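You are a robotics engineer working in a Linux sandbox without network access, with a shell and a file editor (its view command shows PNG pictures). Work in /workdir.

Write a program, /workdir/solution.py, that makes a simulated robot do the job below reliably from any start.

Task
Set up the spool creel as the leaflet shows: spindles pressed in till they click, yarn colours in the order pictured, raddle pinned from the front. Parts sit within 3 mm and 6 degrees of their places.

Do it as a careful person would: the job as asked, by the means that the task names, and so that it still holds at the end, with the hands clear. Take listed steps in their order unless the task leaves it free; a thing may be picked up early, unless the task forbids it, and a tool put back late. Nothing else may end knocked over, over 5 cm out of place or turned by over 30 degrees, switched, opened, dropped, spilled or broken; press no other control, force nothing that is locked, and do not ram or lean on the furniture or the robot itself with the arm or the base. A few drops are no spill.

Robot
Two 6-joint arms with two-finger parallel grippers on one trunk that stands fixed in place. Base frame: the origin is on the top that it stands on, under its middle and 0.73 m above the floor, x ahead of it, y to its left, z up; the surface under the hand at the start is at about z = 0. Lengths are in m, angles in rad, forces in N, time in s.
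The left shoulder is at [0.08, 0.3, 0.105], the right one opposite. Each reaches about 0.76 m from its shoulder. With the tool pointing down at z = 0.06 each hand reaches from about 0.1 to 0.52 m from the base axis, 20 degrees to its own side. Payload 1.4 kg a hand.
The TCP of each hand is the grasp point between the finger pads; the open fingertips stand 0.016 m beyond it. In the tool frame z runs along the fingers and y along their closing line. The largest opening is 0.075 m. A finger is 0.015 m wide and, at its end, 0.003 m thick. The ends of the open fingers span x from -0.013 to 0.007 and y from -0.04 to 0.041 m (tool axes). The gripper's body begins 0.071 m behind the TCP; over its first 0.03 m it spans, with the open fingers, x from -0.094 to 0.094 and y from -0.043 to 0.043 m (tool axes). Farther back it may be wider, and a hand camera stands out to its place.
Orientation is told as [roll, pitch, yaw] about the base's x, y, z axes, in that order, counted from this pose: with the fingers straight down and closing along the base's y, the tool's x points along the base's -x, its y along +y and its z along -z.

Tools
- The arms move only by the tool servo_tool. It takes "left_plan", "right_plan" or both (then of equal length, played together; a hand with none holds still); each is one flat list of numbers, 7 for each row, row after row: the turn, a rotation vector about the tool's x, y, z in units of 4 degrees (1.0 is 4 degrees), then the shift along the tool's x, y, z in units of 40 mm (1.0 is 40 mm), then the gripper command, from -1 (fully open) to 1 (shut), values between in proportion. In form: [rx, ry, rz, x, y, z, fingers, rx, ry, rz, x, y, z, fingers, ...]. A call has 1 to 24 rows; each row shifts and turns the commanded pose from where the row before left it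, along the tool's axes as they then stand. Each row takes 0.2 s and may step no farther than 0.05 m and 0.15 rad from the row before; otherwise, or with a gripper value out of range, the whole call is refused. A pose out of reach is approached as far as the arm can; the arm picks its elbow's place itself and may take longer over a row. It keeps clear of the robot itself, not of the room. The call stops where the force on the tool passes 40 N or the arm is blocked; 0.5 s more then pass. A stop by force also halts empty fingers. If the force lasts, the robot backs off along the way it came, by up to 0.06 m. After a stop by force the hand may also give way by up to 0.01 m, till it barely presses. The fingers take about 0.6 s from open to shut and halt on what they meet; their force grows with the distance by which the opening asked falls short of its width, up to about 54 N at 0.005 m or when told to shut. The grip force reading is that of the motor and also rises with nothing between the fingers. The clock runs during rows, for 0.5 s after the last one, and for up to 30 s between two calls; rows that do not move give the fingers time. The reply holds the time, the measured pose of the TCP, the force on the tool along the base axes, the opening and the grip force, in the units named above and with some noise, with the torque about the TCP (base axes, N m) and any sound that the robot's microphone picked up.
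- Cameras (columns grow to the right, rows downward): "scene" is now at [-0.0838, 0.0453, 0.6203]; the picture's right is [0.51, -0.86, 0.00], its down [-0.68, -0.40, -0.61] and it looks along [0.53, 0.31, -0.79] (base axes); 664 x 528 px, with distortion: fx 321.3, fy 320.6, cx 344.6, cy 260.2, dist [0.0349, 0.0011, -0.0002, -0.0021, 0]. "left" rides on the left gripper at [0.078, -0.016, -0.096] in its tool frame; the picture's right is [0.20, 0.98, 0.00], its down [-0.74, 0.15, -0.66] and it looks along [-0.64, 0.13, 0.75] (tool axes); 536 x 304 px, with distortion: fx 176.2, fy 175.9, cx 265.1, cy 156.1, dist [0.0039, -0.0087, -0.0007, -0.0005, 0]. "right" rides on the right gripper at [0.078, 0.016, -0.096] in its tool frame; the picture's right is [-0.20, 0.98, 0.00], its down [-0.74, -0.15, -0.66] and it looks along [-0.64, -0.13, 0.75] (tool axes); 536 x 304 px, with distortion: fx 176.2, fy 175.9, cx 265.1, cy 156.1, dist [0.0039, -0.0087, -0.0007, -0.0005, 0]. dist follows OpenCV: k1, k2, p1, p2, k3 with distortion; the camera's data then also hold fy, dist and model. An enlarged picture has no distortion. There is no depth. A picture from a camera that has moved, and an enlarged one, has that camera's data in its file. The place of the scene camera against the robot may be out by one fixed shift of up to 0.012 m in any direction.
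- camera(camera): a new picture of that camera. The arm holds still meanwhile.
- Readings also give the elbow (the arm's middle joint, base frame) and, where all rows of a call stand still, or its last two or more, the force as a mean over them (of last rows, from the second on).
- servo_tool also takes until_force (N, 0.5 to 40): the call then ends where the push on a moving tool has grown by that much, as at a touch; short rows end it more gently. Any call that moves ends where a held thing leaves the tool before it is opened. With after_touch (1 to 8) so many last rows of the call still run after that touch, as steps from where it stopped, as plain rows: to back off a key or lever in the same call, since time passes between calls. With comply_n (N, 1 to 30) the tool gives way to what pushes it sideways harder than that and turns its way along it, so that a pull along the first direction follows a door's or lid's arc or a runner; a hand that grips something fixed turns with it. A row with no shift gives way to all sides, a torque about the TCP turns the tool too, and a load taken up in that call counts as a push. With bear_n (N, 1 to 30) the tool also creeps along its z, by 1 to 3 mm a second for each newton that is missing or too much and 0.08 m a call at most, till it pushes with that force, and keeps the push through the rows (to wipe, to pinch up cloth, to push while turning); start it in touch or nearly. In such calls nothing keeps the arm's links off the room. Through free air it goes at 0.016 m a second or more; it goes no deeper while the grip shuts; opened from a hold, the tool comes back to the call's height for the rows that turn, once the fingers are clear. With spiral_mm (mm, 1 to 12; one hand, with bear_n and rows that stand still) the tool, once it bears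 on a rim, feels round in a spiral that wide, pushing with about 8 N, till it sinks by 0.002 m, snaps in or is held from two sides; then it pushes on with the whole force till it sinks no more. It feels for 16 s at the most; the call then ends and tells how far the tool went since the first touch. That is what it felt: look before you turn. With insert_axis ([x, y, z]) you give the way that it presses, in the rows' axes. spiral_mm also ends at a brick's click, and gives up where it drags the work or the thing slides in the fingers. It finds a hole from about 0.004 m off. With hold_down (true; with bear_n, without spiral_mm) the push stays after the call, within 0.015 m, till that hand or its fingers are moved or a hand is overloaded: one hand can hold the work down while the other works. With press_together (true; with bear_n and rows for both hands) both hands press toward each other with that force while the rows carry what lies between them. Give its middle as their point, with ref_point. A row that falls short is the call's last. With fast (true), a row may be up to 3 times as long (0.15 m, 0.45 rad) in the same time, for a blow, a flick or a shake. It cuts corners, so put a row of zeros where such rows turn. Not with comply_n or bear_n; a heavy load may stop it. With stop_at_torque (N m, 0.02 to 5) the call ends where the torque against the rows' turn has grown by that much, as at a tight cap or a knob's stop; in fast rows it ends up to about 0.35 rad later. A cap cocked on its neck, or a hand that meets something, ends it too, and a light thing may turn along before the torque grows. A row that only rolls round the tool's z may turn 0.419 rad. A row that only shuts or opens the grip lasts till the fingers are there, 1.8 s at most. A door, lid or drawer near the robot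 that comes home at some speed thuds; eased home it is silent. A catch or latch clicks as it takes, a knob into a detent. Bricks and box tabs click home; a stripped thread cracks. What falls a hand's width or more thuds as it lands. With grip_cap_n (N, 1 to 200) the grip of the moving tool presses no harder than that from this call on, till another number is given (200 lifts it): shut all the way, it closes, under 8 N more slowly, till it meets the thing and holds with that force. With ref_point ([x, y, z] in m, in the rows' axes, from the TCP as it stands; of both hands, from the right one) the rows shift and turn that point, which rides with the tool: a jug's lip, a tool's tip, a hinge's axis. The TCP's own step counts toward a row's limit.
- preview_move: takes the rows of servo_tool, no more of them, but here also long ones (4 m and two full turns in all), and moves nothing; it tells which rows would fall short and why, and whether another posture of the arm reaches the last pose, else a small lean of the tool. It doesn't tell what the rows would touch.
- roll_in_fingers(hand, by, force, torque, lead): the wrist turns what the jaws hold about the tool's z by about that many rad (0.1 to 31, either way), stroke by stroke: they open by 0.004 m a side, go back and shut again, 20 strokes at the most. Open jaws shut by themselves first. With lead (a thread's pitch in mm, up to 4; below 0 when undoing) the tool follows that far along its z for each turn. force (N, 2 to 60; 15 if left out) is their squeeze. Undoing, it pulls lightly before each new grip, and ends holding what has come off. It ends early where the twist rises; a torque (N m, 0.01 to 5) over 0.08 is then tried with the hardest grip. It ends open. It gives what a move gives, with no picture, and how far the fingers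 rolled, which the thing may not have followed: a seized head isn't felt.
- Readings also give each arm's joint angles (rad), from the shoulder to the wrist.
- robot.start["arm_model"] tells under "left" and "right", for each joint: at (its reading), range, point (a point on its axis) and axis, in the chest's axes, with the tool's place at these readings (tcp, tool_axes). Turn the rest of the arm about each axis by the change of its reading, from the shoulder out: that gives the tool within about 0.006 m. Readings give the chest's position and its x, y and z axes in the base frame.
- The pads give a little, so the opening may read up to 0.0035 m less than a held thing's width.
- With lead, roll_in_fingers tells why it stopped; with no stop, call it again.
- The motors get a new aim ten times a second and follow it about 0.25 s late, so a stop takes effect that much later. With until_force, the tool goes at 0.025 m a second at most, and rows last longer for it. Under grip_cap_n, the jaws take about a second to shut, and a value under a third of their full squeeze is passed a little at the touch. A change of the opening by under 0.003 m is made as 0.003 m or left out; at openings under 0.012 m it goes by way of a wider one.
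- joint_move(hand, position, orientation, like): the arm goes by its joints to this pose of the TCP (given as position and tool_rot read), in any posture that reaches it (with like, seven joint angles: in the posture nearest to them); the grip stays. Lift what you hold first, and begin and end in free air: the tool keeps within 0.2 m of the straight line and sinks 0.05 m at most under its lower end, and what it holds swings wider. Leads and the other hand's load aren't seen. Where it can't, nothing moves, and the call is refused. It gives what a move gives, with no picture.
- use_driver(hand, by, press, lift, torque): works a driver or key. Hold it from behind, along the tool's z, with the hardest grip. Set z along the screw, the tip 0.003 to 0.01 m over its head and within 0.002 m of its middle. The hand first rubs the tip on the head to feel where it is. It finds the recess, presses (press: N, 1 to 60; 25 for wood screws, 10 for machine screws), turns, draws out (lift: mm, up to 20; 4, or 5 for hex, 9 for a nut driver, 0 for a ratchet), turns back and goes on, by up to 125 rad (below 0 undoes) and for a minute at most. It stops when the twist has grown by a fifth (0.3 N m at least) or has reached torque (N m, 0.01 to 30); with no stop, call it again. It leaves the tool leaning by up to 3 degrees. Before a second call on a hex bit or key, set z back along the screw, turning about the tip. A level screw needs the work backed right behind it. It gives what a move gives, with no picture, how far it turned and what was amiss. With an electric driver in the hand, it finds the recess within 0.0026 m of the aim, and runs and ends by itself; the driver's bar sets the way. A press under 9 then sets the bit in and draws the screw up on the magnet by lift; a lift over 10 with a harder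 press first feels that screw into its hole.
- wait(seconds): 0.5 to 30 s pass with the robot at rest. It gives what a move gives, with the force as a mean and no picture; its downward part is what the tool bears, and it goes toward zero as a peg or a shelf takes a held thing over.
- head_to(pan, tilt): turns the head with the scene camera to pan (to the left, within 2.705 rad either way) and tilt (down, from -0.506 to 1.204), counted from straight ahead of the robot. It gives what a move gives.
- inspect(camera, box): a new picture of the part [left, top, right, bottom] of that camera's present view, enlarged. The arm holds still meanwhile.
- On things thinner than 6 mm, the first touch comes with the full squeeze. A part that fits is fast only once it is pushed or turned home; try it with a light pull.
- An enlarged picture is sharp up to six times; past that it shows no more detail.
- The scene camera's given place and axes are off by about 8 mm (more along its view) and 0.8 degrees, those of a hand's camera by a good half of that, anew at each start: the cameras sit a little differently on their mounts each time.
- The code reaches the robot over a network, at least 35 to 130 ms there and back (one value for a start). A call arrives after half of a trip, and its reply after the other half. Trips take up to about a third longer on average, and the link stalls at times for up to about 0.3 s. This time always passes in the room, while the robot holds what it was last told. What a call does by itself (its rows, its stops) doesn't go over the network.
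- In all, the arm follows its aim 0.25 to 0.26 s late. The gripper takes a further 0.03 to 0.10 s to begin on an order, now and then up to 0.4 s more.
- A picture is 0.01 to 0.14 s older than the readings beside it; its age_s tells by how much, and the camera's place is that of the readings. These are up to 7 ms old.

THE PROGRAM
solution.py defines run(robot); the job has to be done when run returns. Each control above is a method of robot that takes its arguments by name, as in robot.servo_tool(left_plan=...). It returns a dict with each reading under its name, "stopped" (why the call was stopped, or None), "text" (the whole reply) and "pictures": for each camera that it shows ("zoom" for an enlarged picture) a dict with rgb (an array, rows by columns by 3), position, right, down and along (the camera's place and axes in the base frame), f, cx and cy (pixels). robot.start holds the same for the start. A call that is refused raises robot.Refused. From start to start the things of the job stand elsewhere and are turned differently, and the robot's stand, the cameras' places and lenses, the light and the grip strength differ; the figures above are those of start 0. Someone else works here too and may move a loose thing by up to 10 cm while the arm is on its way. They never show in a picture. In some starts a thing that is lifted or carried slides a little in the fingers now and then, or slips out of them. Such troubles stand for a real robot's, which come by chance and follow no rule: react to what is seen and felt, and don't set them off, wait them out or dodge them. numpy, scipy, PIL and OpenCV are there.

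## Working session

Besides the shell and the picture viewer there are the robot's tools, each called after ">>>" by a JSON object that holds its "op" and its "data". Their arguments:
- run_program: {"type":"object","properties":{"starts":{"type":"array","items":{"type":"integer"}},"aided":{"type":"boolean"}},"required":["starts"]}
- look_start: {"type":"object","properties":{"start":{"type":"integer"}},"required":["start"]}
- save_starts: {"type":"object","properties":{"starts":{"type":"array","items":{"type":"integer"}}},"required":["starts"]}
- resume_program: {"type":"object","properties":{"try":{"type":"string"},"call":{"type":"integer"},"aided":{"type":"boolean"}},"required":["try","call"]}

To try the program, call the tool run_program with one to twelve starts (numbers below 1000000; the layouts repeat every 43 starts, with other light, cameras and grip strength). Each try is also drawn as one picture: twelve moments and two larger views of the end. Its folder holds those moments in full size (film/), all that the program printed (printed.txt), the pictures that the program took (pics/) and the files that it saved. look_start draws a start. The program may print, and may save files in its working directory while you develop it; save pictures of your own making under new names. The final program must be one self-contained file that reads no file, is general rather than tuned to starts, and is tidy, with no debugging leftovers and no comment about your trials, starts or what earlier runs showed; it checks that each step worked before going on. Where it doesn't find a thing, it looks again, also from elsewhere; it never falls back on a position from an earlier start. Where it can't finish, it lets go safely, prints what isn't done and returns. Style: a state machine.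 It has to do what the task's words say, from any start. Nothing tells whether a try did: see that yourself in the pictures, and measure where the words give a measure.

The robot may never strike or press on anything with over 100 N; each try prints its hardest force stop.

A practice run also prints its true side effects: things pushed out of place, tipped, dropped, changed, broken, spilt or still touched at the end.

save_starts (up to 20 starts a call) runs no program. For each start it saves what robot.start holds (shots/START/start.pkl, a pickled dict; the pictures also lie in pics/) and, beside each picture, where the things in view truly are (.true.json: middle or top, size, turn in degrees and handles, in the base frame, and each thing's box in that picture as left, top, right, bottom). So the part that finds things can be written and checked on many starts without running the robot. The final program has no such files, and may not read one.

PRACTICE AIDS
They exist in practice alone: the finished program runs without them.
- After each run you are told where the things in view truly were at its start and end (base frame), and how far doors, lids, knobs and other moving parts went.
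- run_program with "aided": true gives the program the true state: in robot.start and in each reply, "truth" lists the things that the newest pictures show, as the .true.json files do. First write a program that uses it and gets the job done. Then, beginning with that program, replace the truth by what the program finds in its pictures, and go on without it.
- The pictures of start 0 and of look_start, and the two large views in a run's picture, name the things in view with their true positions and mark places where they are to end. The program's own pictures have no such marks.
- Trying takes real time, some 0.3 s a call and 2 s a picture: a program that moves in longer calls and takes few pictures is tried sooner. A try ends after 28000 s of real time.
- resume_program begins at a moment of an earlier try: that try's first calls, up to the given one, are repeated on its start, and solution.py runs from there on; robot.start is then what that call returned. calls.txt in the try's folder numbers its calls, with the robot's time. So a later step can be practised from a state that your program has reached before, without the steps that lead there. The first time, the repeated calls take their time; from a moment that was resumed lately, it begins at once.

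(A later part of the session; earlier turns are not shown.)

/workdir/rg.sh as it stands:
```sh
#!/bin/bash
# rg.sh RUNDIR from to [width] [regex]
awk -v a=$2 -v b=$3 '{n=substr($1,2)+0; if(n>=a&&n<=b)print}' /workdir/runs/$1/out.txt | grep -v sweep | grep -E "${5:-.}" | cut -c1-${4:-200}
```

View /workdir/runs/047_start27/film.png

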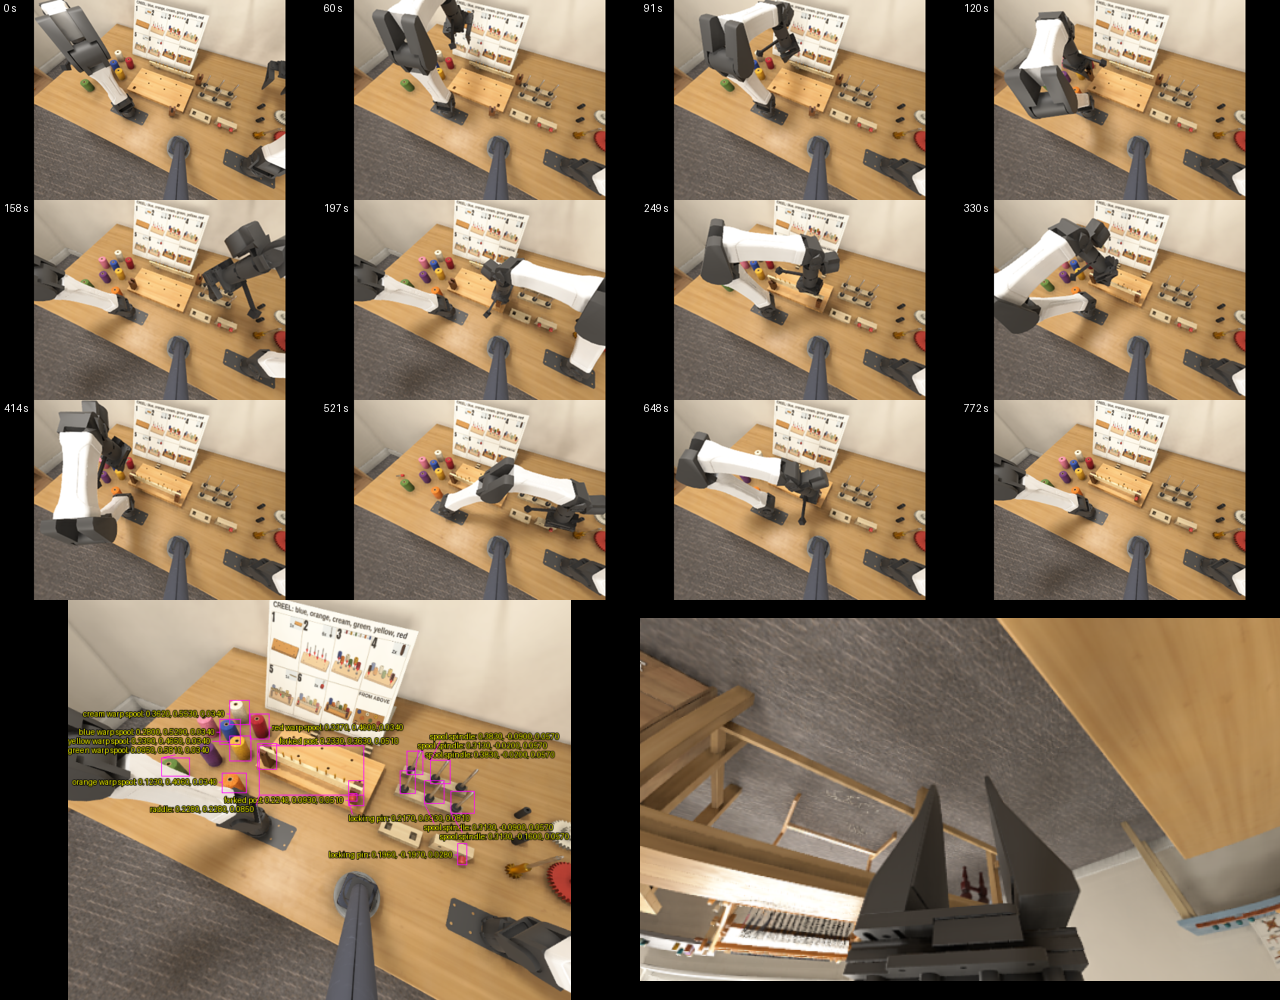

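```bash
cd /workdir && ls runs/047*/cs*.pkl | wc -l; for s in 21 52 54 46 126; do echo "== $s"; grep -E "SETBACK|FINAL pin|PUSH|true lock|CHOOSE.*pin" runs/047_start$s/out.txt | awk '/true/{t=$0; next}{ if($3=="FINAL") print $0, "  <<", substr(t,index(t,"pin")); else print}' | cut -c1-150 | head -12; done
```

```text
50
== 21
[210 292s] CHOOSE left pin left tilt -70 w16 at [ 9.  0. 52.] cost 7.0 
[279 378s] FINAL pin 0.66 [ 2.37 -0.49  9.05] [ 0.   -2.33  0.77]   << pin [183. 444.  81.] -89.0 92
[279 378s] PUSH left pin left tilt -60 w0 at [ 1.  0. 64.] cost 1.5
[295 399s] FINAL pin 0.66 [ 1.84 -0.28  7.64] [ 0.   -2.04  1.02]   << pin [184. 445.  81.] -88.0 92
[295 399s] PUSH left pin left tilt -60 w0 at [ 1.  0. 64.] cost 1.5
[310 420s] FINAL pin 0.66 [ 2.01 -0.26  7.16] [ 0.   -2.04  1.1 ]   << pin [185. 445.  81.] -88.0 92
[310 420s] PUSH left pin left tilt -60 w0 at [ 1.  0. 64.] cost 1.5
[326 441s] FINAL pin 0.67 [ 1.85 -0.46  6.46] [ 0.   -1.88  0.67]   << pin [186. 445.  81.] -89.0 92
[326 441s] PUSH left pin left tilt -60 w0 at [ 1.  0. 64.] cost 1.5
[341 461s] FINAL pin 0.65 [ 2.28 -0.77  6.08] [-0.   -1.94  0.  ]   << pin [186. 445.  81.] -90.0 92
[341 461s] PUSH left pin left tilt -60 w0 at [ 1.  0. 64.] cost 1.5
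[357 483s] FINAL pin 0.66 [ 2.19 -0.97  5.62] [ 0.   -1.87 -0.4 ]   << pin [187. 445.  81.] -90.0 92
== 52
[193 252s] CHOOSE left pin right tilt -50 w16 at [ 0.  0. 55.] cost 4.8 
[262 342s] FINAL pin 0.61 [ 0.38 -0.17 12.71] [-0.   -0.38 -0.93]   << pin [ 230. -105.   80.] -92.0 93
[262 342s] PUSH left pin right tilt -60 w0 at [ 1.  0. 64.] cost 1.2
[277 365s] FINAL pin 0.68 [ 2.52 -0.25 10.27] [-0.   -2.56 -3.77]   << pin [ 232. -104.   80.] -94.0 93
[277 365s] PUSH left pin right tilt -60 w0 at [ 1.  0. 64.] cost 1.2
[289 384s] FINAL pin 0.66 [ 2.25 -0.45  8.17] [ 0.   -2.13 -3.53]   << pin [ 234. -104.   81.] -93.0 92
[289 384s] PUSH left pin right tilt -60 w0 at [ 1.  0. 64.] cost 1.2
[306 408s] FINAL pin 0.62 [ 1.55 -0.6   6.76] [-0.   -1.62 -3.15]   << pin [ 235. -104.   81.] -93.0 92
[306 408s] PUSH left pin right tilt -60 w0 at [ 1.  0. 64.] cost 1.2
[322 430s] FINAL pin 0.65 [2.91 0.35 6.97] [-0.   -2.53 -1.68]   << pin [ 235. -104.   81.] -92.0 92
[322 430s] PUSH left pin right tilt -60 w0 at [ 1.  0. 64.] cost 1.2
[334 448s] FINAL pin 0.65 [ 2.53 -0.3   5.81] [-0.   -1.86 -2.66]   << pin [ 237. -104.   81.] -92.0 92
== 54
[161 223s] CHOOSE left pin left tilt -60 w16 at [ 0.  0. 55.] cost 6.0 
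[223 301s] FINAL pin 0.63 [ 2.5  -1.32  2.85] [ 0.   -1.47 -0.46]   << pin [239. 394.  81.] -91.0 92
[223 301s] PUSH left pin left tilt -75 w0 at [ 6.  0. 64.] cost 1.4
[235 316s] FINAL pin 0.64 [ 2.19 -1.22  2.71] [ 0.   -1.35 -0.43]   << pin [240. 395.  81.] -91.0 92
[235 316s] CHOOSE right pin left tilt -50 w16 at [ 0.  0. 55.] cost 4.5 
[289 384s] FINAL pin 0.69 [ 2.6  -0.97  3.31] [ 0.   -1.79 -1.57]   << pin [239. 125.  81.] -93.0 92
[289 384s] PUSH right pin left tilt -60 w0 at [ 1.  0. 64.] cost 1.2
[303 402s] FINAL pin 0.70 [ 2.11 -2.32  3.88] [-0.   -1.92 -1.26]   << pin [240. 125.  81.] -93.0 92
[303 402s] PUSH right pin left tilt -60 w0 at [ 1.  0. 64.] cost 1.2
[315 418s] FINAL pin 0.68 [ 2.89 -0.57  3.21] [ 0.   -1.8   0.75]   << pin [240. 124.  81.] -91.0 92
[315 418s] PUSH right pin left tilt -60 w0 at [ 1.  0. 64.] cost 1.2
[328 435s] FINAL pin 0.67 [ 2.71 -0.03  3.05] [ 0.   -1.68  1.74]   << pin [240. 124.  81.] -90.0 92
== 46
[179 232s] CHOOSE shift pin block right tilt 15 w25 at [ 0.  0. 41.] cost 1.6 via35,-20:6.3>4.0
[220 304s] CHOOSE left pin right tilt -70 w16 at [ 9.  0. 52.] cost 8.2 
[420 503s] SETBACK insert the pin doesn't go in
[619 713s] FINAL pin 0.58 [ 0.85  0.11 17.39] [ 0.   -0.96  0.18]   << pin [227. 286.  83.] -88.0 88
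[619 713s] PUSH left pin right tilt -75 w0 at [ 6.  0. 64.] cost 3.0
[648 787s] FINAL pin 0.61 [ 3.3   1.5  10.59] [ 0.   -2.49  0.86]   << pin [231. 291.  81.] -88.0 92
[648 787s] PUSH left pin right tilt -75 w0 at [ 6.  0. 64.] cost 3.3
[676 861s] FINAL pin 0.57 [-2.01  2.32  8.17] [ 0.  -0.6  0.1]   << pin [232. 291.  81.] -89.0 90
[676 861s] PUSH left pin right tilt -75 w0 at [ 6.  0. 64.] cost 3.0
[702 932s] FINAL pin 0.56 [-1.61  2.28  8.45] [ 0.   -0.67 -0.98]   << pin [235. 293.  82.] -90.0 89
[702 932s] PUSH left pin right tilt -75 w0 at [ 6.  0. 64.] cost 2.9
[729 1003s] FINAL pin 0.57 [-1.75  2.37  8.52] [ 0.   -0.57 -0.89]   << pin [234. 292.  82.] -91.0 89
== 126
[195 252s] CHOOSE left pin left tilt 100 w16 at [-9.  0. 53.] cost 6.7 
[261 343s] FINAL pin 0.73 [-1.92 -0.64  1.71] [ 0.    0.59 -1.14]   << pin [189. 545.  81.] -91.0 92
[261 343s] CHOOSE right pin right tilt 100 w16 at [-9.  0. 53.] cost 5.1 
[307 414s] SETBACK set_down the pin is not where it was
[357 474s] CHOOSE right pin right tilt -70 w16 at [ 9.  0. 52.] cost 6.4 
[389 510s] SETBACK grasp the pin doesn't come free
[404 523s] CHOOSE right pin right tilt -70 w16 at [ 9.  0. 52.] cost 6.5 
[434 552s] SETBACK grasp the pin is not where it was
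[441 558s] CHOOSE right pin right tilt -80 w16 at [ 9.  0. 54.] cost 6.6 
[471 586s] SETBACK grasp the pin is not where it was
```

```bash
cd /workdir && ./rg.sh 047_start52 236 278 175 "   at |RES|true lock|true forked|pushed|rows" | grep -v "comply_n" | tail -32
```

```text
[240 313s]    true forked post [ 247. -103.   52.] 90.0 3
[240 313s]    true locking pin [ 221. -102.   81.] -89.0 91
[242 319s]    at [ 1.4   1.12 20.35] [ 0.82 -1.12 -0.19] F [-4.1 -2.4 -0.5]
[242 319s] RES pin 0 above -4.5 IN
[243 319s]    true forked post [ 246. -104.   52.] 90.0 2
[243 319s]    true locking pin [ 224. -102.   81.] -90.0 90
[244 320s]    true locking pin [ 225. -102.   81.] -90.0 90
[245 321s]    true forked post [ 246. -104.   51.] 90.0 2
[248 323s]    at [ 0.73  0.53 16.98] [ 0.24 -0.73 -0.48] F [-3.6  1.   4.5]
[249 323s]    true locking pin [ 231. -101.   82.] -90.0 90
[251 329s]    at [0.93 0.85 9.15] [ 0.09 -1.07 -0.79] F [-4.3 -1.8  1.5]
[251 329s] RES pin 0 above -5.4 IN
[252 329s]    true forked post [ 248. -101.   53.] 90.0 7
[252 329s]    true forked post [ 247. -375.   51.] 90.0 2
[252 329s]    true locking pin [234. -98.  83.] -90.0 89
[253 332s]    true forked post [ 248. -102.   53.] 90.0 6
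[253 332s]    true forked post [ 247. -375.   52.] 90.0 2
[253 332s]    true locking pin [234. -98.  83.] -91.0 89
[254 332s]    true forked post [ 248. -102.   53.] 90.0 5
[254 332s]    true locking pin [234. -99.  83.] -91.0 90
[255 334s]    true forked post [ 248. -103.   53.] 90.0 5
[255 334s]    true forked post [ 247. -375.   51.] 90.0 1
[255 334s]    true locking pin [ 234. -100.   83.] -91.0 90
[257 334s]    at [2.17 1.88 7.33] [-0.57 -0.06 -2.47] F [-1.9  1.9 -1. ]
[258 334s]    true locking pin [ 230. -105.   80.] -90.0 93
[259 336s]    true locking pin [ 230. -105.   80.] -92.0 93
[272 352s]    true forked post [ 246. -104.   51.] 88.0 1
[272 352s]    true locking pin [ 231. -103.   81.] -94.0 93
[272 356s]    pushed [-5.07  1.61  8.5 ] F [-9.9 -0.1 11.3]
[273 356s]    true forked post [ 246. -105.   51.] 88.0 0
[273 356s]    true locking pin [ 232. -104.   80.] -94.0 93
[273 360s]    pushed [-0.36  2.59  8.45] F [2.6 1.3 4.2]
```

```bash
cd /workdir && ./rg.sh 047_start21 255 296 175 "   at |RES|true lock|true forked|pushed|rows" | grep -v "comply_n" | tail -22; echo; ./rg.sh 047_start49 524 552 175 "   at |RES|true lock|true forked|pushed|rows" | grep -v "comply_n" | tail -14
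```

```text
[263 360s]    true forked post [197. 444.  52.] -90.0 2
[263 360s]    true locking pin [173. 443.  82.] -90.0 91
[264 361s]    true forked post [197. 444.  53.] -90.0 3
[264 361s]    true locking pin [174. 443.  83.] -91.0 92
[265 362s]    true forked post [196. 174.  51.] -90.0 2
[265 362s]    true forked post [197. 444.  52.] -90.0 3
[265 362s]    true locking pin [174. 442.  83.] -91.0 92
[267 363s]    at [ 0.18  0.18 16.88] [-0.24 -0.08 -0.38] F [ 1.  -1.2  0.4]
[268 363s]    true locking pin [180. 443.  82.] -90.0 92
[269 369s]    true forked post [196. 174.  51.] -90.0 0
[270 369s]    at [-0.21  0.59 10.41] [ 0.24  0.34 -0.52] F [-2.6  0.4 -2.1]
[270 369s] RES pin 0 above -4.1 IN
[271 369s]    true forked post [196. 175.  51.] -91.0 0
[271 369s]    true forked post [198. 445.  52.] -90.0 4
[271 369s]    true locking pin [182. 444.  82.] -90.0 89
[272 371s]    true locking pin [183. 444.  81.] -90.0 89
[274 372s]    at [-1.95  0.42  7.17] [ 0.44  2.63 -1.13] F [0.6 1.4 0.6]
[275 372s]    true locking pin [183. 444.  81.] -89.0 92
[289 386s]    true locking pin [184. 444.  81.] -88.0 92
[289 390s]    pushed [-5.07 -0.38  6.3 ] F [-9.1  0.5 11.5]
[290 390s]    true locking pin [184. 445.  81.] -88.0 92
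[290 394s]    pushed [-1.76 -0.57  6.39] F [0.  0.8 0.7]

[525 688s]    true forked post [209.  75.  52.] 91.0 3
[525 688s]    true locking pin [190.  76.  83.] -88.0 91
[527 694s]    at [-1.26 -2.16  5.49] [-1.21  0.14  0.42] F [-2.8  4.5 -3.4]
[527 694s] RES pin 2 above -9.0 IN
[528 694s]    true forked post [210.  75.  52.] 91.0 4
[528 694s]    true locking pin [193.  76.  83.] -88.0 90
[529 696s]    true locking pin [192.  76.  83.] -88.0 90
[530 697s]    true locking pin [192.  75.  83.] -88.0 90
[532 698s]    at [ 0.37 -2.32  0.18] [-1.16 -0.93  0.74] F [-0.1 -1.4 -1.7]
[533 698s]    true locking pin [190.  74.  80.] -91.0 93
[546 712s]    true locking pin [205.  74.  82.] -89.0 89
[546 715s]    pushed [ 1.93  1.37 -2.23] F [-3.6  1.3 -3.4]
[547 715s]    true locking pin [201.  74.  81.] -89.0 92
[547 718s]    pushed [0.2  0.86 6.68] F [ 3.  -1.8 -0.8]
```

```bash
cd /workdir; ls; wc -l src/*; ls runs | tail -20; df -h . | tail -1; nproc; free -g
```

```text
__pycache__
an4.py
an8.py
an9.py
build.sh
bundle.pkl
cal0.pkl
cal0.py
cal1.py
cal2.py
ck.py
dev0.py
dev1.py
dev_trace.py
ed.py
exp1.py
exp10.py
exp11.py
exp12.py
exp13.py
exp14.py
exp2.py
exp3.py
exp4.py
exp5.py
exp6.py
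exp7.py
exp8.py
exp9.py
exp_common.py
fake.py
geo0.py
geo1.py
geo2.py
geo3.py
geo4.py
geo5.py
geo6.py
kin.py
leaf0.pkl
leaf1.pkl
lg.sh
o1.py
pics
rg.sh
runs
sh.py
shots
sim.py
sim2.py
sim2.sh
simall.sh
sm.py
solution.py
src
src_bak1
src_bak2
start0
stub.py
t_bundle.py
t_cal.py
t_ekf.py
t_find.py
t_leaf.py
t_mem.py
t_pin.py
t_plan.py
t_self.py
t_self2.py
t_self3.py
t_self4.py
t_self5.py
t_self6.py
t_survey.py
t_tint.py
tools.py
view
views.pkl
why.py
   208 src/a_geom.py
   131 src/b_body.py
   143 src/c_vision.py
   241 src/d_kit.py
   297 src/e_robot.py
   222 src/f_plan.py
   122 src/g_look.py
   218 src/h_find.py
    93 src/i_seat.py
   254 src/j_skills.py
   492 src/k_job.py
  2421 total
046_start126
046_start43
046_start44
046_start52
046_start56
046_start57
046_start65
046_start66
046_start67
046_start98
047_start126
047_start21
047_start27
047_start46
047_start49
047_start52
047_start54
047_start56
047_start78
047_start86
/dev/vda        252G  8.2G   74G  11% /
2
               total        used        free      shared  buff/cache   available
Mem:               3           0           3           0           0           3
Swap:              0           0           0
```

```bash
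cd /workdir; cat src/k_job.py
```

```text
# ----------------------------------------------------------------------------------------------
# Keeping track of where everything is
# ----------------------------------------------------------------------------------------------

READY = np.array([0, -0.1, 0.03, 1.2, 0, 0])
KIT_RADIUS = 0.65


class Workshop:
    """The robot and what it knows of its table."""

    def __init__(self, robot):
        self.arms = [Arm(robot, "left"), Arm(robot, "right")]
        self.head, self.room = Head(robot), Room(self.arms)
        self.hands = {arm: Hand(self.room, arm) for arm in self.arms}
        self.board = self.colours = None
        self.unseen, self.moved = np.zeros((0, 3)), {}

    def unfold(self):
        """Lifts both hands over all that stands on the table and swings them out of the head's view."""
        for arm in self.arms:
            arm.sweep(READY, np.r_[arm.parked[0], READY[1:]], arm.parked)

    def park(self, arm):
        if not arm.is_parked:
            self.hands[arm].travel(arm.parked)

    def use(self, arm):
        """Makes room for an arm, sees to it that its errors are known, and returns its hand."""
        for other in self.arms:
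            if other is not arm:
                self.park(other)
        if not arm.calibrated:
            self.calibrate(arm)
        return self.hands[arm]

    def calibrate(self, arm):
        """Learns an arm's errors from pictures of the known things, taken in several postures."""
        local = apply(inverse(self.board.pose), arm.stand[:3, 3])
        towards = apply(self.board.pose, (0, np.clip(local[1], -0.25, 0), 0)) - arm.stand[:3, 3]
        ahead = np.array([np.arctan2(towards[1], towards[0]), 0, 0, 0, 0, 0]) + (norm(towards) > 0.5) * np.array([0, 0.2, 0, -0.4, 0, 0])
        postures = [(0, -0.1, 0.05, 1.2, 0, 0), (0.2, 0.25, -0.2, 0.9, -0.4, 0.7), (-0.2, 0, 0.1, 0.9, 0.4, -0.7),
                    (0, -0.3, 0.1, 1.2, 0, 0.3), (0.3, -0.2, 0, 1.3, 0, -0.3), (-0.3, -0.2, 0, 1.3, 0, 0)]
        good, fingers = 0, False
        for q in ahead + postures:
            while self.room.clearance(arm, q[None], WIDEST)[0] < FAR - 0.002 and q[1] > -0.5:
                q[1] -= 0.1
            self.hands[arm].travel(q)
            fingers = fingers or arm.fit_fingers(arm.picture(arm.size * (0.24, 0.3), arm.size * (0.75, 0.8)))
            sight = Sight(self.room, arm, [arm.picture()], marks=self.room.things).run()
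            if sight.agrees():
                sight.keep()
                good += 1
            if good == 3:
                arm.calibrated = True
                return
        arm.covariance = arm.covariance + arm.first_covariance
        raise Lost(self.board)

    def find_board(self):
        """Searches the head's view for the base, from which everything else is then measured."""
        view = self.head.mosaic(3)
        self.room.things += itertools.islice(Scan(self.room, self.head, view, (0.3, 0), 0.8).find(BOARD, 1), 1)
        for self.board in self.room.things:
            Sight(self.room, self.head, [view], {self.board: sliding(self.board, 0.005, 0.02)}).run().keep()
            self.forget_table()
            scan = self.review(self.head, view, self.board.middle, KIT_RADIUS)
            others = {thing: sliding(thing, 0.002, 0.02) for thing in self.room.things if thing is not self.board and not thing.base}
            Sight(self.room, self.head, [view], others, marks=[self.board]).run().keep()
            self.room.clutter = Clutter(scan)
            return True
        return False

    def forget_table(self):
        """Counts all of the table round the base that an arm can work on as not seen yet."""
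        points = table_grid(self.board.middle, KIT_RADIUS, 0.03).reshape(-1, 3)
        away = np.min([norm(points - arm.stand[:3, 3], 1) for arm in self.arms], 0)
        behind = apply(inverse(self.board.pose), points)[:, 0] > 0.35
        self.unseen = points[(away > 0.08) & (away < 0.68) & (points[:, 0] > -0.03) & ~behind] + EZ * 0.03

    def review(self, camera, view, centre, radius, doubted=None):
        """Brings what is known of a part of the table up to date from a view. doubted is a thing that may have moved."""
        room = self.room
        standing = [thing for thing in room.things if not any(thing is arm.held for arm in self.arms)]
        sight = Sight(room, camera, [view], marks=[thing for thing in standing if not doubted or doubted not in (thing, thing.base)]).run()
        if sight.agrees():
            sight.keep()
        scan = Scan(room, camera, view, centre, radius)
        for thing in standing:
            if thing is doubted or (sight.misses(thing) and not thing.home and norm(thing.middle[:2] - centre[:2]) < radius + 0.1):
                self.follow(thing, scan)
        for kind, count in KIT.items():
            if kind in PARTS or not room.clutter or kind is LEAFLET:
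                for thing in scan.find(kind, count - len(room.of(kind))):
                    room.things.append(thing)
        for leaflet in room.of(LEAFLET):
            self.colours = self.colours or scan.read_leaflet(leaflet)
        seen = room.shows(view, self.unseen, room.things) & (np.abs(self.unseen - centre)[:, :2].max(1) < radius)
        self.unseen = self.unseen[~seen]
        return scan

    def follow(self, thing, scan):
        """Finds a thing anew that doesn't show at its place; a part that isn't near is forgotten."""
        found, rating = scan.confirm(thing.kind, thing.pose, thing.base, thing)
        if rating < 0.6 and thing.kind in FIXTURES:
            found = next(scan.find(thing.kind, 1, thing), thing)
        if rating >= 0.6 or thing.kind in FIXTURES:
            thing.pose = found.pose
        else:
            self.room.things.remove(thing)

    def relocate(self, fixture):
        """Finds a fixture that has been moved, with the head's camera or else with a hand's."""
        before = fixture.pose
        for arm in self.arms:
            self.park(arm)
            arm.covariance = arm.covariance + 0.02 * arm.first_covariance
        self.review(self.head, self.head.mosaic(3), fixture.middle, 0.2, fixture)
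        if fixture.pose is before and any(arm.calibrated for arm in self.arms):
            self.look_at(fixture.middle)

    def make_room(self, handle, need, bearable):
        """Slides a fixture aside by a handle if the cost need() isn't bearable where it is; tells whether it did."""
        room, fixture = self.room, handle.base or handle
        start, now, options = fixture.pose, need(), []
        for distance in (0.04, 0.07, 0.1):
            if now < bearable or any(cost < EASY + 1 for cost, _ in options):
                break
            for shift in (turn(EZ * angle * DEG) @ EX * distance for angle in range(0, 360, 30)):
                fixture.pose = shifted(start, shift)
                if room.space_round(fixture) > 0.006:
                    options.append((need() + 15 * distance, shift))
        fixture.pose = start
        for cost, shift in sorted(options, key=lambda option: option[0]):
            if cost < now - 1 and (hold := room.hold_to_slide(handle, shift)).cost < np.inf:
                note('CHOOSE', 'shift ' + fixture.name, hold.arm.name, describe(hold.grasp), 'cost %.1f' % hold.cost, 'via%.0f,%.0f:%.1f>%.1f' % (*shift[:2] * 1000, now, cost))  #DEV
                self.moved.setdefault(handle, start)
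                self.use(hold.arm).drag(handle, hold, shift)
                return True
        return False

    def put_back(self, handle):
        """Slides a fixture that has been moved aside back to where it stood."""
        shift = (self.moved[handle] - (handle.base or handle).pose)[:3, 3]
        if norm(shift) < 0.01:
            del self.moved[handle]
            return
        hold = self.room.hold_to_slide(handle, shift)
        if hold.cost == np.inf:
            raise Setback(f"the {(handle.base or handle).name} can't be put back")
        note('CHOOSE', 'back ' + handle.name, hold.arm.name, describe(hold.grasp), 'cost %.1f' % hold.cost, 'via')  #DEV
        self.use(hold.arm).drag(handle, hold, shift)

    def examine(self, seat):
        """Looks at the part in a seat from its side; tells whether it is home."""
        for arm in self.nearest_arms(seat.part.middle):
            if len(self.room.side_views(arm, seat.part)):
                hand = self.use(arm)
                for q in self.room.side_views(arm, seat.part)[:6:2]:
                    if self.room.way(arm, q, arm.opening):
                        hand.travel(q)
                        home = hand.check_seated(seat)
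                        if home is not None:
                            return home
        raise Lost(seat.part)

    def nearest_arms(self, target):
        """The arms that are free to look at a point, the handiest first."""
        busy = [arm for arm in self.arms if arm.held]
        return busy or sorted(self.arms, key=lambda arm: norm(target - arm.stand[:3, 3]) - 0.1 * arm.calibrated + 0.15 * arm.is_parked)

    def look_at(self, target, radius=0.2):
        """Reviews the table round a point with a hand's camera; tells whether one could get there."""
        for arm in self.nearest_arms(target):
            if len(self.room.viewpoints(arm, target, 0.3)):
                hand = self.use(arm)
                for q in self.room.viewpoints(arm, target, 0.3)[:3]:
                    if self.room.way(arm, q, arm.opening):
                        hand.travel(q)
                        self.review(arm, arm.mosaic(2), target, radius)
                        return True
        return False

    def look_further(self, wanted):
        """Looks at the unseen part of the table that is most wanted; tells whether there was one.

        wanted gives a weight for each of some points.
        """
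        weights = (norm(self.unseen[:, None] - self.unseen, -1) < 0.12) @ wanted(self.unseen)
        if weights.max(initial=0) < 3:
            return False
        target = self.unseen[weights.argmax()]
        self.unseen = self.unseen[norm(self.unseen - target, 1) > 0.05]
        if not self.look_at(target):
            self.unseen = self.unseen[norm(self.unseen - target, 1) > 0.1]
        return True


# ----------------------------------------------------------------------------------------------
# The job: a state machine. Each state is a method that returns the next state.
# ----------------------------------------------------------------------------------------------

PATIENCE = 8


class Job:
    def __init__(self, robot):
        self.robot, self.shop = robot, Workshop(robot)
        self.room = self.shop.room
        self.steps = []
        self.seat = self.part = self.hold = self.stopover = self.lost = None
        self.stop = self.setbacks = self.checks = 0

    @property
    def seats(self):
        return [seat for step in self.steps for seat in step]

    @property
    def hand(self):
        return self.shop.hands[self.hold.arm]

    @property
    def holding(self):
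        return self.hold is not None and self.hold.arm.held is not None

    def run(self, state):
        while state:
            trace_state(self, state)  #DEV
            try:
                state = state()
            except (Setback, self.robot.Refused) as trouble:
                state = self.note_setback(trouble, state)

    def note_setback(self, trouble, state):
        print(f"Setback in '{state.__name__}': {trouble}")
        note('SETBACK', state.__name__, trouble)  #DEV
        self.setbacks += 1
        self.lost = getattr(trouble, "thing", self.lost)
        if self.seat:
            self.seat.setbacks += 1
        if state in (self.give_up, self.finish):
            return self.report
        if self.setbacks > 5 * PATIENCE or (self.seat.setbacks if self.seat else self.setbacks) > PATIENCE:
            return self.give_up
        return self.recover if self.shop.board else self.survey

    def survey(self):
        """Finds the kit with the head's camera, turning the head until the base is in view."""
        shop = self.shop
        shop.unfold()
        for pan in (None, 0.0, 0.8, -0.8):
            if pan is not None:
                shop.head.turn_to(pan, 0.95)
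            if shop.find_board():
                return self.look_round
        return self.give_up

    def look_round(self):
        """Looks into the corners near the parts that were hidden from the head, and reads the leaflet."""
        shop = self.shop
        middles = np.array([thing.middle for thing in self.room.things if thing.kind in PARTS or thing is shop.board])
        if shop.look_further(lambda points: 1.0 * (norm(points[:, None] - middles, -1).min(1, initial=1) < 0.2)):
            return self.look_round
        if not shop.colours:
            leaflets = [apply(leaflet.pose, on_leaflet(np.zeros((1, 2)))[0]) for leaflet in self.room.of(LEAFLET)]
            shop.look_at(leaflets[0] if leaflets else apply(shop.board.pose, (0.2, 0, 0.05)), 0.3)
        if not shop.colours:
            raise Setback("the leaflet can't be read")
        self.steps = seats_as_pictured(self.room, shop.colours)
        return self.choose

    def choose(self):
        """Takes up the next seat of the leaflet's first step that isn't done."""
        waiting = next(filter(None, ([seat for seat in step if not seat.done] for step in self.steps)), None)
        if not waiting:
            self.seat = None
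            return self.tidy if self.shop.moved else self.check_all
        self.seat = min(waiting, key=lambda seat: seat.setbacks)
        if self.seat.part:
            return self.examine
        if not any(map(self.seat.takes, self.room.things)):
            return self.search
        return self.make_room if self.seat.kind is PIN else self.plan

    def make_room(self):
        """Slides the base or the pin block aside where a pin's seat or a pin is too near an arm's foot for the hand."""
        room, pins = self.room, list(filter(self.seat.takes, self.room.things))

        def placing():
            return max(room.least_cost(PIN, lambda arm, grasp: seat.hold(arm, pins[0], grasp)[0]) for seat in self.steps[-1] if not seat.part)

        def taking():
            return max(room.least_cost(PIN, lambda arm, grasp: room.hold(arm, pin, grasp, source_of(pin, room), True)) for pin in pins)

        raddle, bearable = self.seat.under[1].part, max(7.5 - self.seat.setbacks, EASY + 1)
        if self.shop.make_room(raddle, placing, bearable):
            raddle.home = False
            return self.choose
        for block in room.of(BLOCK):
            self.shop.make_room(block, taking, max(bearable - 2, EASY + 1))
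        return self.plan

    def search(self):
        """Looks for a part for the seat: where it was last, then from the head, then all over the table."""
        shop = self.shop

        def found():
            return any(map(self.seat.takes, self.room.things))

        last = self.part.middle * (1, 1, 0) if self.part and self.seat.takes(self.part) else None
        if last is not None and shop.look_at(last + EZ * 0.03) and found():
            return self.choose
        for arm in shop.arms:
            shop.park(arm)
        shop.review(shop.head, shop.head.mosaic(3), shop.board.middle, KIT_RADIUS)
        hidden = shop.unseen
        shop.forget_table()
        centre = last if last is not None else hidden.mean(0) if len(hidden) else shop.board.middle
        while not found() and shop.look_further(lambda points: 1 / (0.5 + 2 * norm(points - centre, 1))):
            pass
        if not found():
            self.seat.setbacks += PATIENCE // 2
            raise Setback(f"no part for the {self.seat.name} is to be found")
        return self.choose

    def plan(self):
        """Chooses the part, the arm and the grasp, with a stopover on the table if no grasp suits both ends."""
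        room, seat = self.room, self.seat
        parts = sorted(filter(seat.takes, room.things), key=lambda part: norm(part.middle - seat.pose()[:3, 3]))[:4]
        ways = [(arm, grasp, grasp.cost + 0.4 * arm.is_parked + arm.trouble[seat, k])
                for arm in room.arms for k, grasp in enumerate(seat.kind.grasps)]
        endings = [(cost + seat.hold(arm, parts[0], grasp)[0].cost, arm, grasp) for arm, grasp, cost in ways]
        endings = sorted((ending for ending in endings if ending[0] < np.inf), key=lambda ending: ending[0])
        best, self.stopover = np.inf, None
        for (cost, arm, grasp), part in itertools.product(endings, parts):
            if cost + 0.6 < best:
                hold = room.hold(arm, part, grasp, source_of(part, room), True)
                if cost + hold.cost < best:
                    best, self.part, self.hold = cost + hold.cost, part, hold
        if best > 9 and endings:
            best = self.plan_stopover(parts, ways, endings, best)
        if best == np.inf:
            raise Setback(f"no grasp gets a part to the {seat.name}")
        note('CHOOSE', seat.name, self.hold.arm.name, describe(self.hold.grasp), 'cost %.1f' % best, 'via' if self.stopover else '')  #DEV
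        return self.reach

    def plan_stopover(self, parts, ways, endings, best):
        room = self.room
        for part in parts[:2]:
            starts = [(cost, room.hold(arm, part, grasp, source_of(part, room), True)) for arm, grasp, cost in ways]
            starts = sorted(((cost + hold.cost, hold) for cost, hold in starts if hold.cost < np.inf), key=lambda start: start[0])[:6]
            for place in stopovers(part, room) if starts else ():
                first, hold = min(((cost + room.hold_over(hold.arm, part, hold.grasp, place).cost, hold) for cost, hold in starts), key=lambda start: start[0])
                if first + endings[0][0] < best:
                    second = min(cost + room.hold(arm, part, grasp, place, True).cost for cost, arm, grasp in endings[:12])
                    if first + second < best:
                        best, self.part, self.hold, self.stopover = first + second, part, hold, place
        return best

    def reach(self):
        """Brings the open fingers before the part and measures it from there."""
        hold, part = self.hold, self.part
        hand = self.shop.use(hold.arm)
        part.pose = hold.tool @ inverse(hold.grasp.tool)
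        hold.arm.trouble[self.seat, [grasp is hold.grasp for grasp in part.kind.grasps].index(True)] += 0.5
        hand.travel(hold.arm.joints(hold.tool @ pose(-EZ * STANDOFF)), hold.grasp.width + SLACK)
        hand.size_up(part)
        if self.room.hold(hold.arm, part, hold.grasp, source_of(part, self.room), True).cost == np.inf:
            raise Setback(f"there is no room for the fingers at the {part.name}")
        return self.grasp

    def grasp(self):
        self.hand.grasp(self.part, self.hold.grasp, source_of(self.part, self.room))
        return self.set_down if self.stopover else self.carry

    def carry(self):
        """Takes the part, as it now sits in the fingers, to just before its seat."""
        arm, seat = self.hold.arm, self.seat
        hold, self.stop = seat.hold(arm, self.part, self.hold.grasp, arm.grip)
        if hold.cost == np.inf:
            return self.set_down
        seat.board.slots = [(seat.kind, seat.spot)]
        seat.spin = seat.spin @ pose(rotation=(inverse(seat.pose()) @ hold.tool @ arm.grip)[:3, :3])
        self.hand.travel(arm.joints(shifted(hold.tool, seat.place(self.stop).way)))
        return self.insert

    def insert(self):
        self.hand.insert(self.seat, self.stop)
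        return self.release

    def release(self):
        """Lets go of the part in its seat and checks that it stays home."""
        seat, part = self.seat, self.part
        part.sit_in(seat.board)
        self.hand.let_go(self.hold.grasp.width + part.kind.release)
        if part.kind.pushes:
            return self.examine
        part.home = bool(self.hand.check_seated(seat))
        return self.choose

    def push(self):
        """Pushes a part that is part way in its seat home with the fingertips."""
        seat, room = self.seat, self.room
        place = seat.place(0)
        holds = [room.hold(arm, seat.part, push, place) for arm in room.arms for push in seat.kind.pushes]
        self.hold = min(holds, key=lambda hold: hold.cost + hold.grasp.cost + 0.4 * np.nan_to_num(norm(hold.arm.joints(hold.tool) - hold.arm.q)))
        if self.hold.cost == np.inf:
            raise Setback(f"the fingertips can't get at the {seat.name}")
        note('PUSH', seat.name, self.hold.arm.name, describe(self.hold.grasp), 'cost %.1f' % self.hold.cost)  #DEV
        hand = self.shop.use(self.hold.arm)
        hand.travel(hand.arm.joints(shifted(self.hold.tool, 0.7 * place.way)), 0)
        hand.push_home(seat, inverse(place.pose) @ self.hold.tool, min(0.004 + 0.001 * seat.setbacks, 0.007))
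        return self.examine

    def examine(self):
        """Checks from the side whether the part in the seat is home, and sees to it if it isn't."""
        seat = self.seat
        self.part = seat.part
        self.part.home = self.shop.examine(seat)
        if self.part.home:
            return self.choose
        seat.setbacks += 1
        return self.give_up if seat.setbacks > PATIENCE else self.push if seat.kind.pushes else self.plan

    def set_down(self):
        """Puts the held part on the table, from where it is taken anew."""
        arm, grasp = self.hold.arm, self.hold.grasp
        places = ([self.stopover] if self.stopover else []) + stopovers(self.part, self.room)
        holds = ((self.room.hold_over(arm, self.part, grasp, place, arm.grip), place) for place in places)
        hold, place = next(((hold, place) for hold, place in holds if hold.cost < 6), (None, None))
        self.stopover = None
        if not hold:
            raise Setback(f"there is no place to put the {self.part.name} down")
        self.hand.travel(arm.joints(shifted(hold.tool, place.way)))
        self.hand.set_down(hold.tool @ arm.grip, grasp.width + SLACK)
        return self.choose if self.seat.setbacks <= PATIENCE else self.finish

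    def recover(self):
        """Gets the hand clear, finds out what it holds and where a lost thing is, and goes on from there."""
        shop, lost, self.lost = self.shop, self.lost, None
        for hand in shop.hands.values():
            slipped = hand.get_clear()
            lost = slipped or lost
        if lost and lost.kind in PARTS and not lost.home:
            lost.sit_in(None)
            self.room.things[:] = [thing for thing in self.room.things if thing is not lost]
        if lost:
            shop.look_at(lost.middle * (1, 1, 0) + EZ * 0.03) if lost.kind in PARTS else shop.relocate(lost)
        if self.holding:
            self.hand.check_grip()
            return self.carry if self.seat.setbacks % 3 and not self.stopover else self.set_down
        return self.choose if self.steps else self.look_round

    def tidy(self):
        """Puts back what has been slid aside."""
        self.shop.put_back(next(reversed(self.shop.moved)))
        return self.choose

    def check_all(self):
        """Parks the arms and checks from the head that every part is still in its seat."""
        shop = self.shop
        for arm in shop.arms:
            shop.park(arm)
        sight = Sight(self.room, shop.head, [shop.head.picture_of(shop.board.corners(), 0.12)], marks=self.room.things).run()
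        note('CHECK', {seat.name: (round(sight.support.get(seat.part, 0), 2), round(sight.share(seat.part), 1)) for seat in self.seats})  #DEV
        return self.finish

    def give_up(self):
        """Puts down what is held."""
        if self.holding:
            self.seat.setbacks += PATIENCE
            self.hand.get_clear()
        if self.holding:
            self.set_down()
        return self.finish

    def finish(self):
        for arm in self.shop.arms:
            if not arm.held:
                self.shop.park(arm)
        return self.report

    def report(self):
        missing = [seat.name for seat in self.seats if not seat.done] if self.steps else ["all of it"]
        print("Not done: " + ", ".join(missing) if missing else "The creel is set up.")


def run(robot):
    job = Job(robot)
    job.run(job.survey)
```

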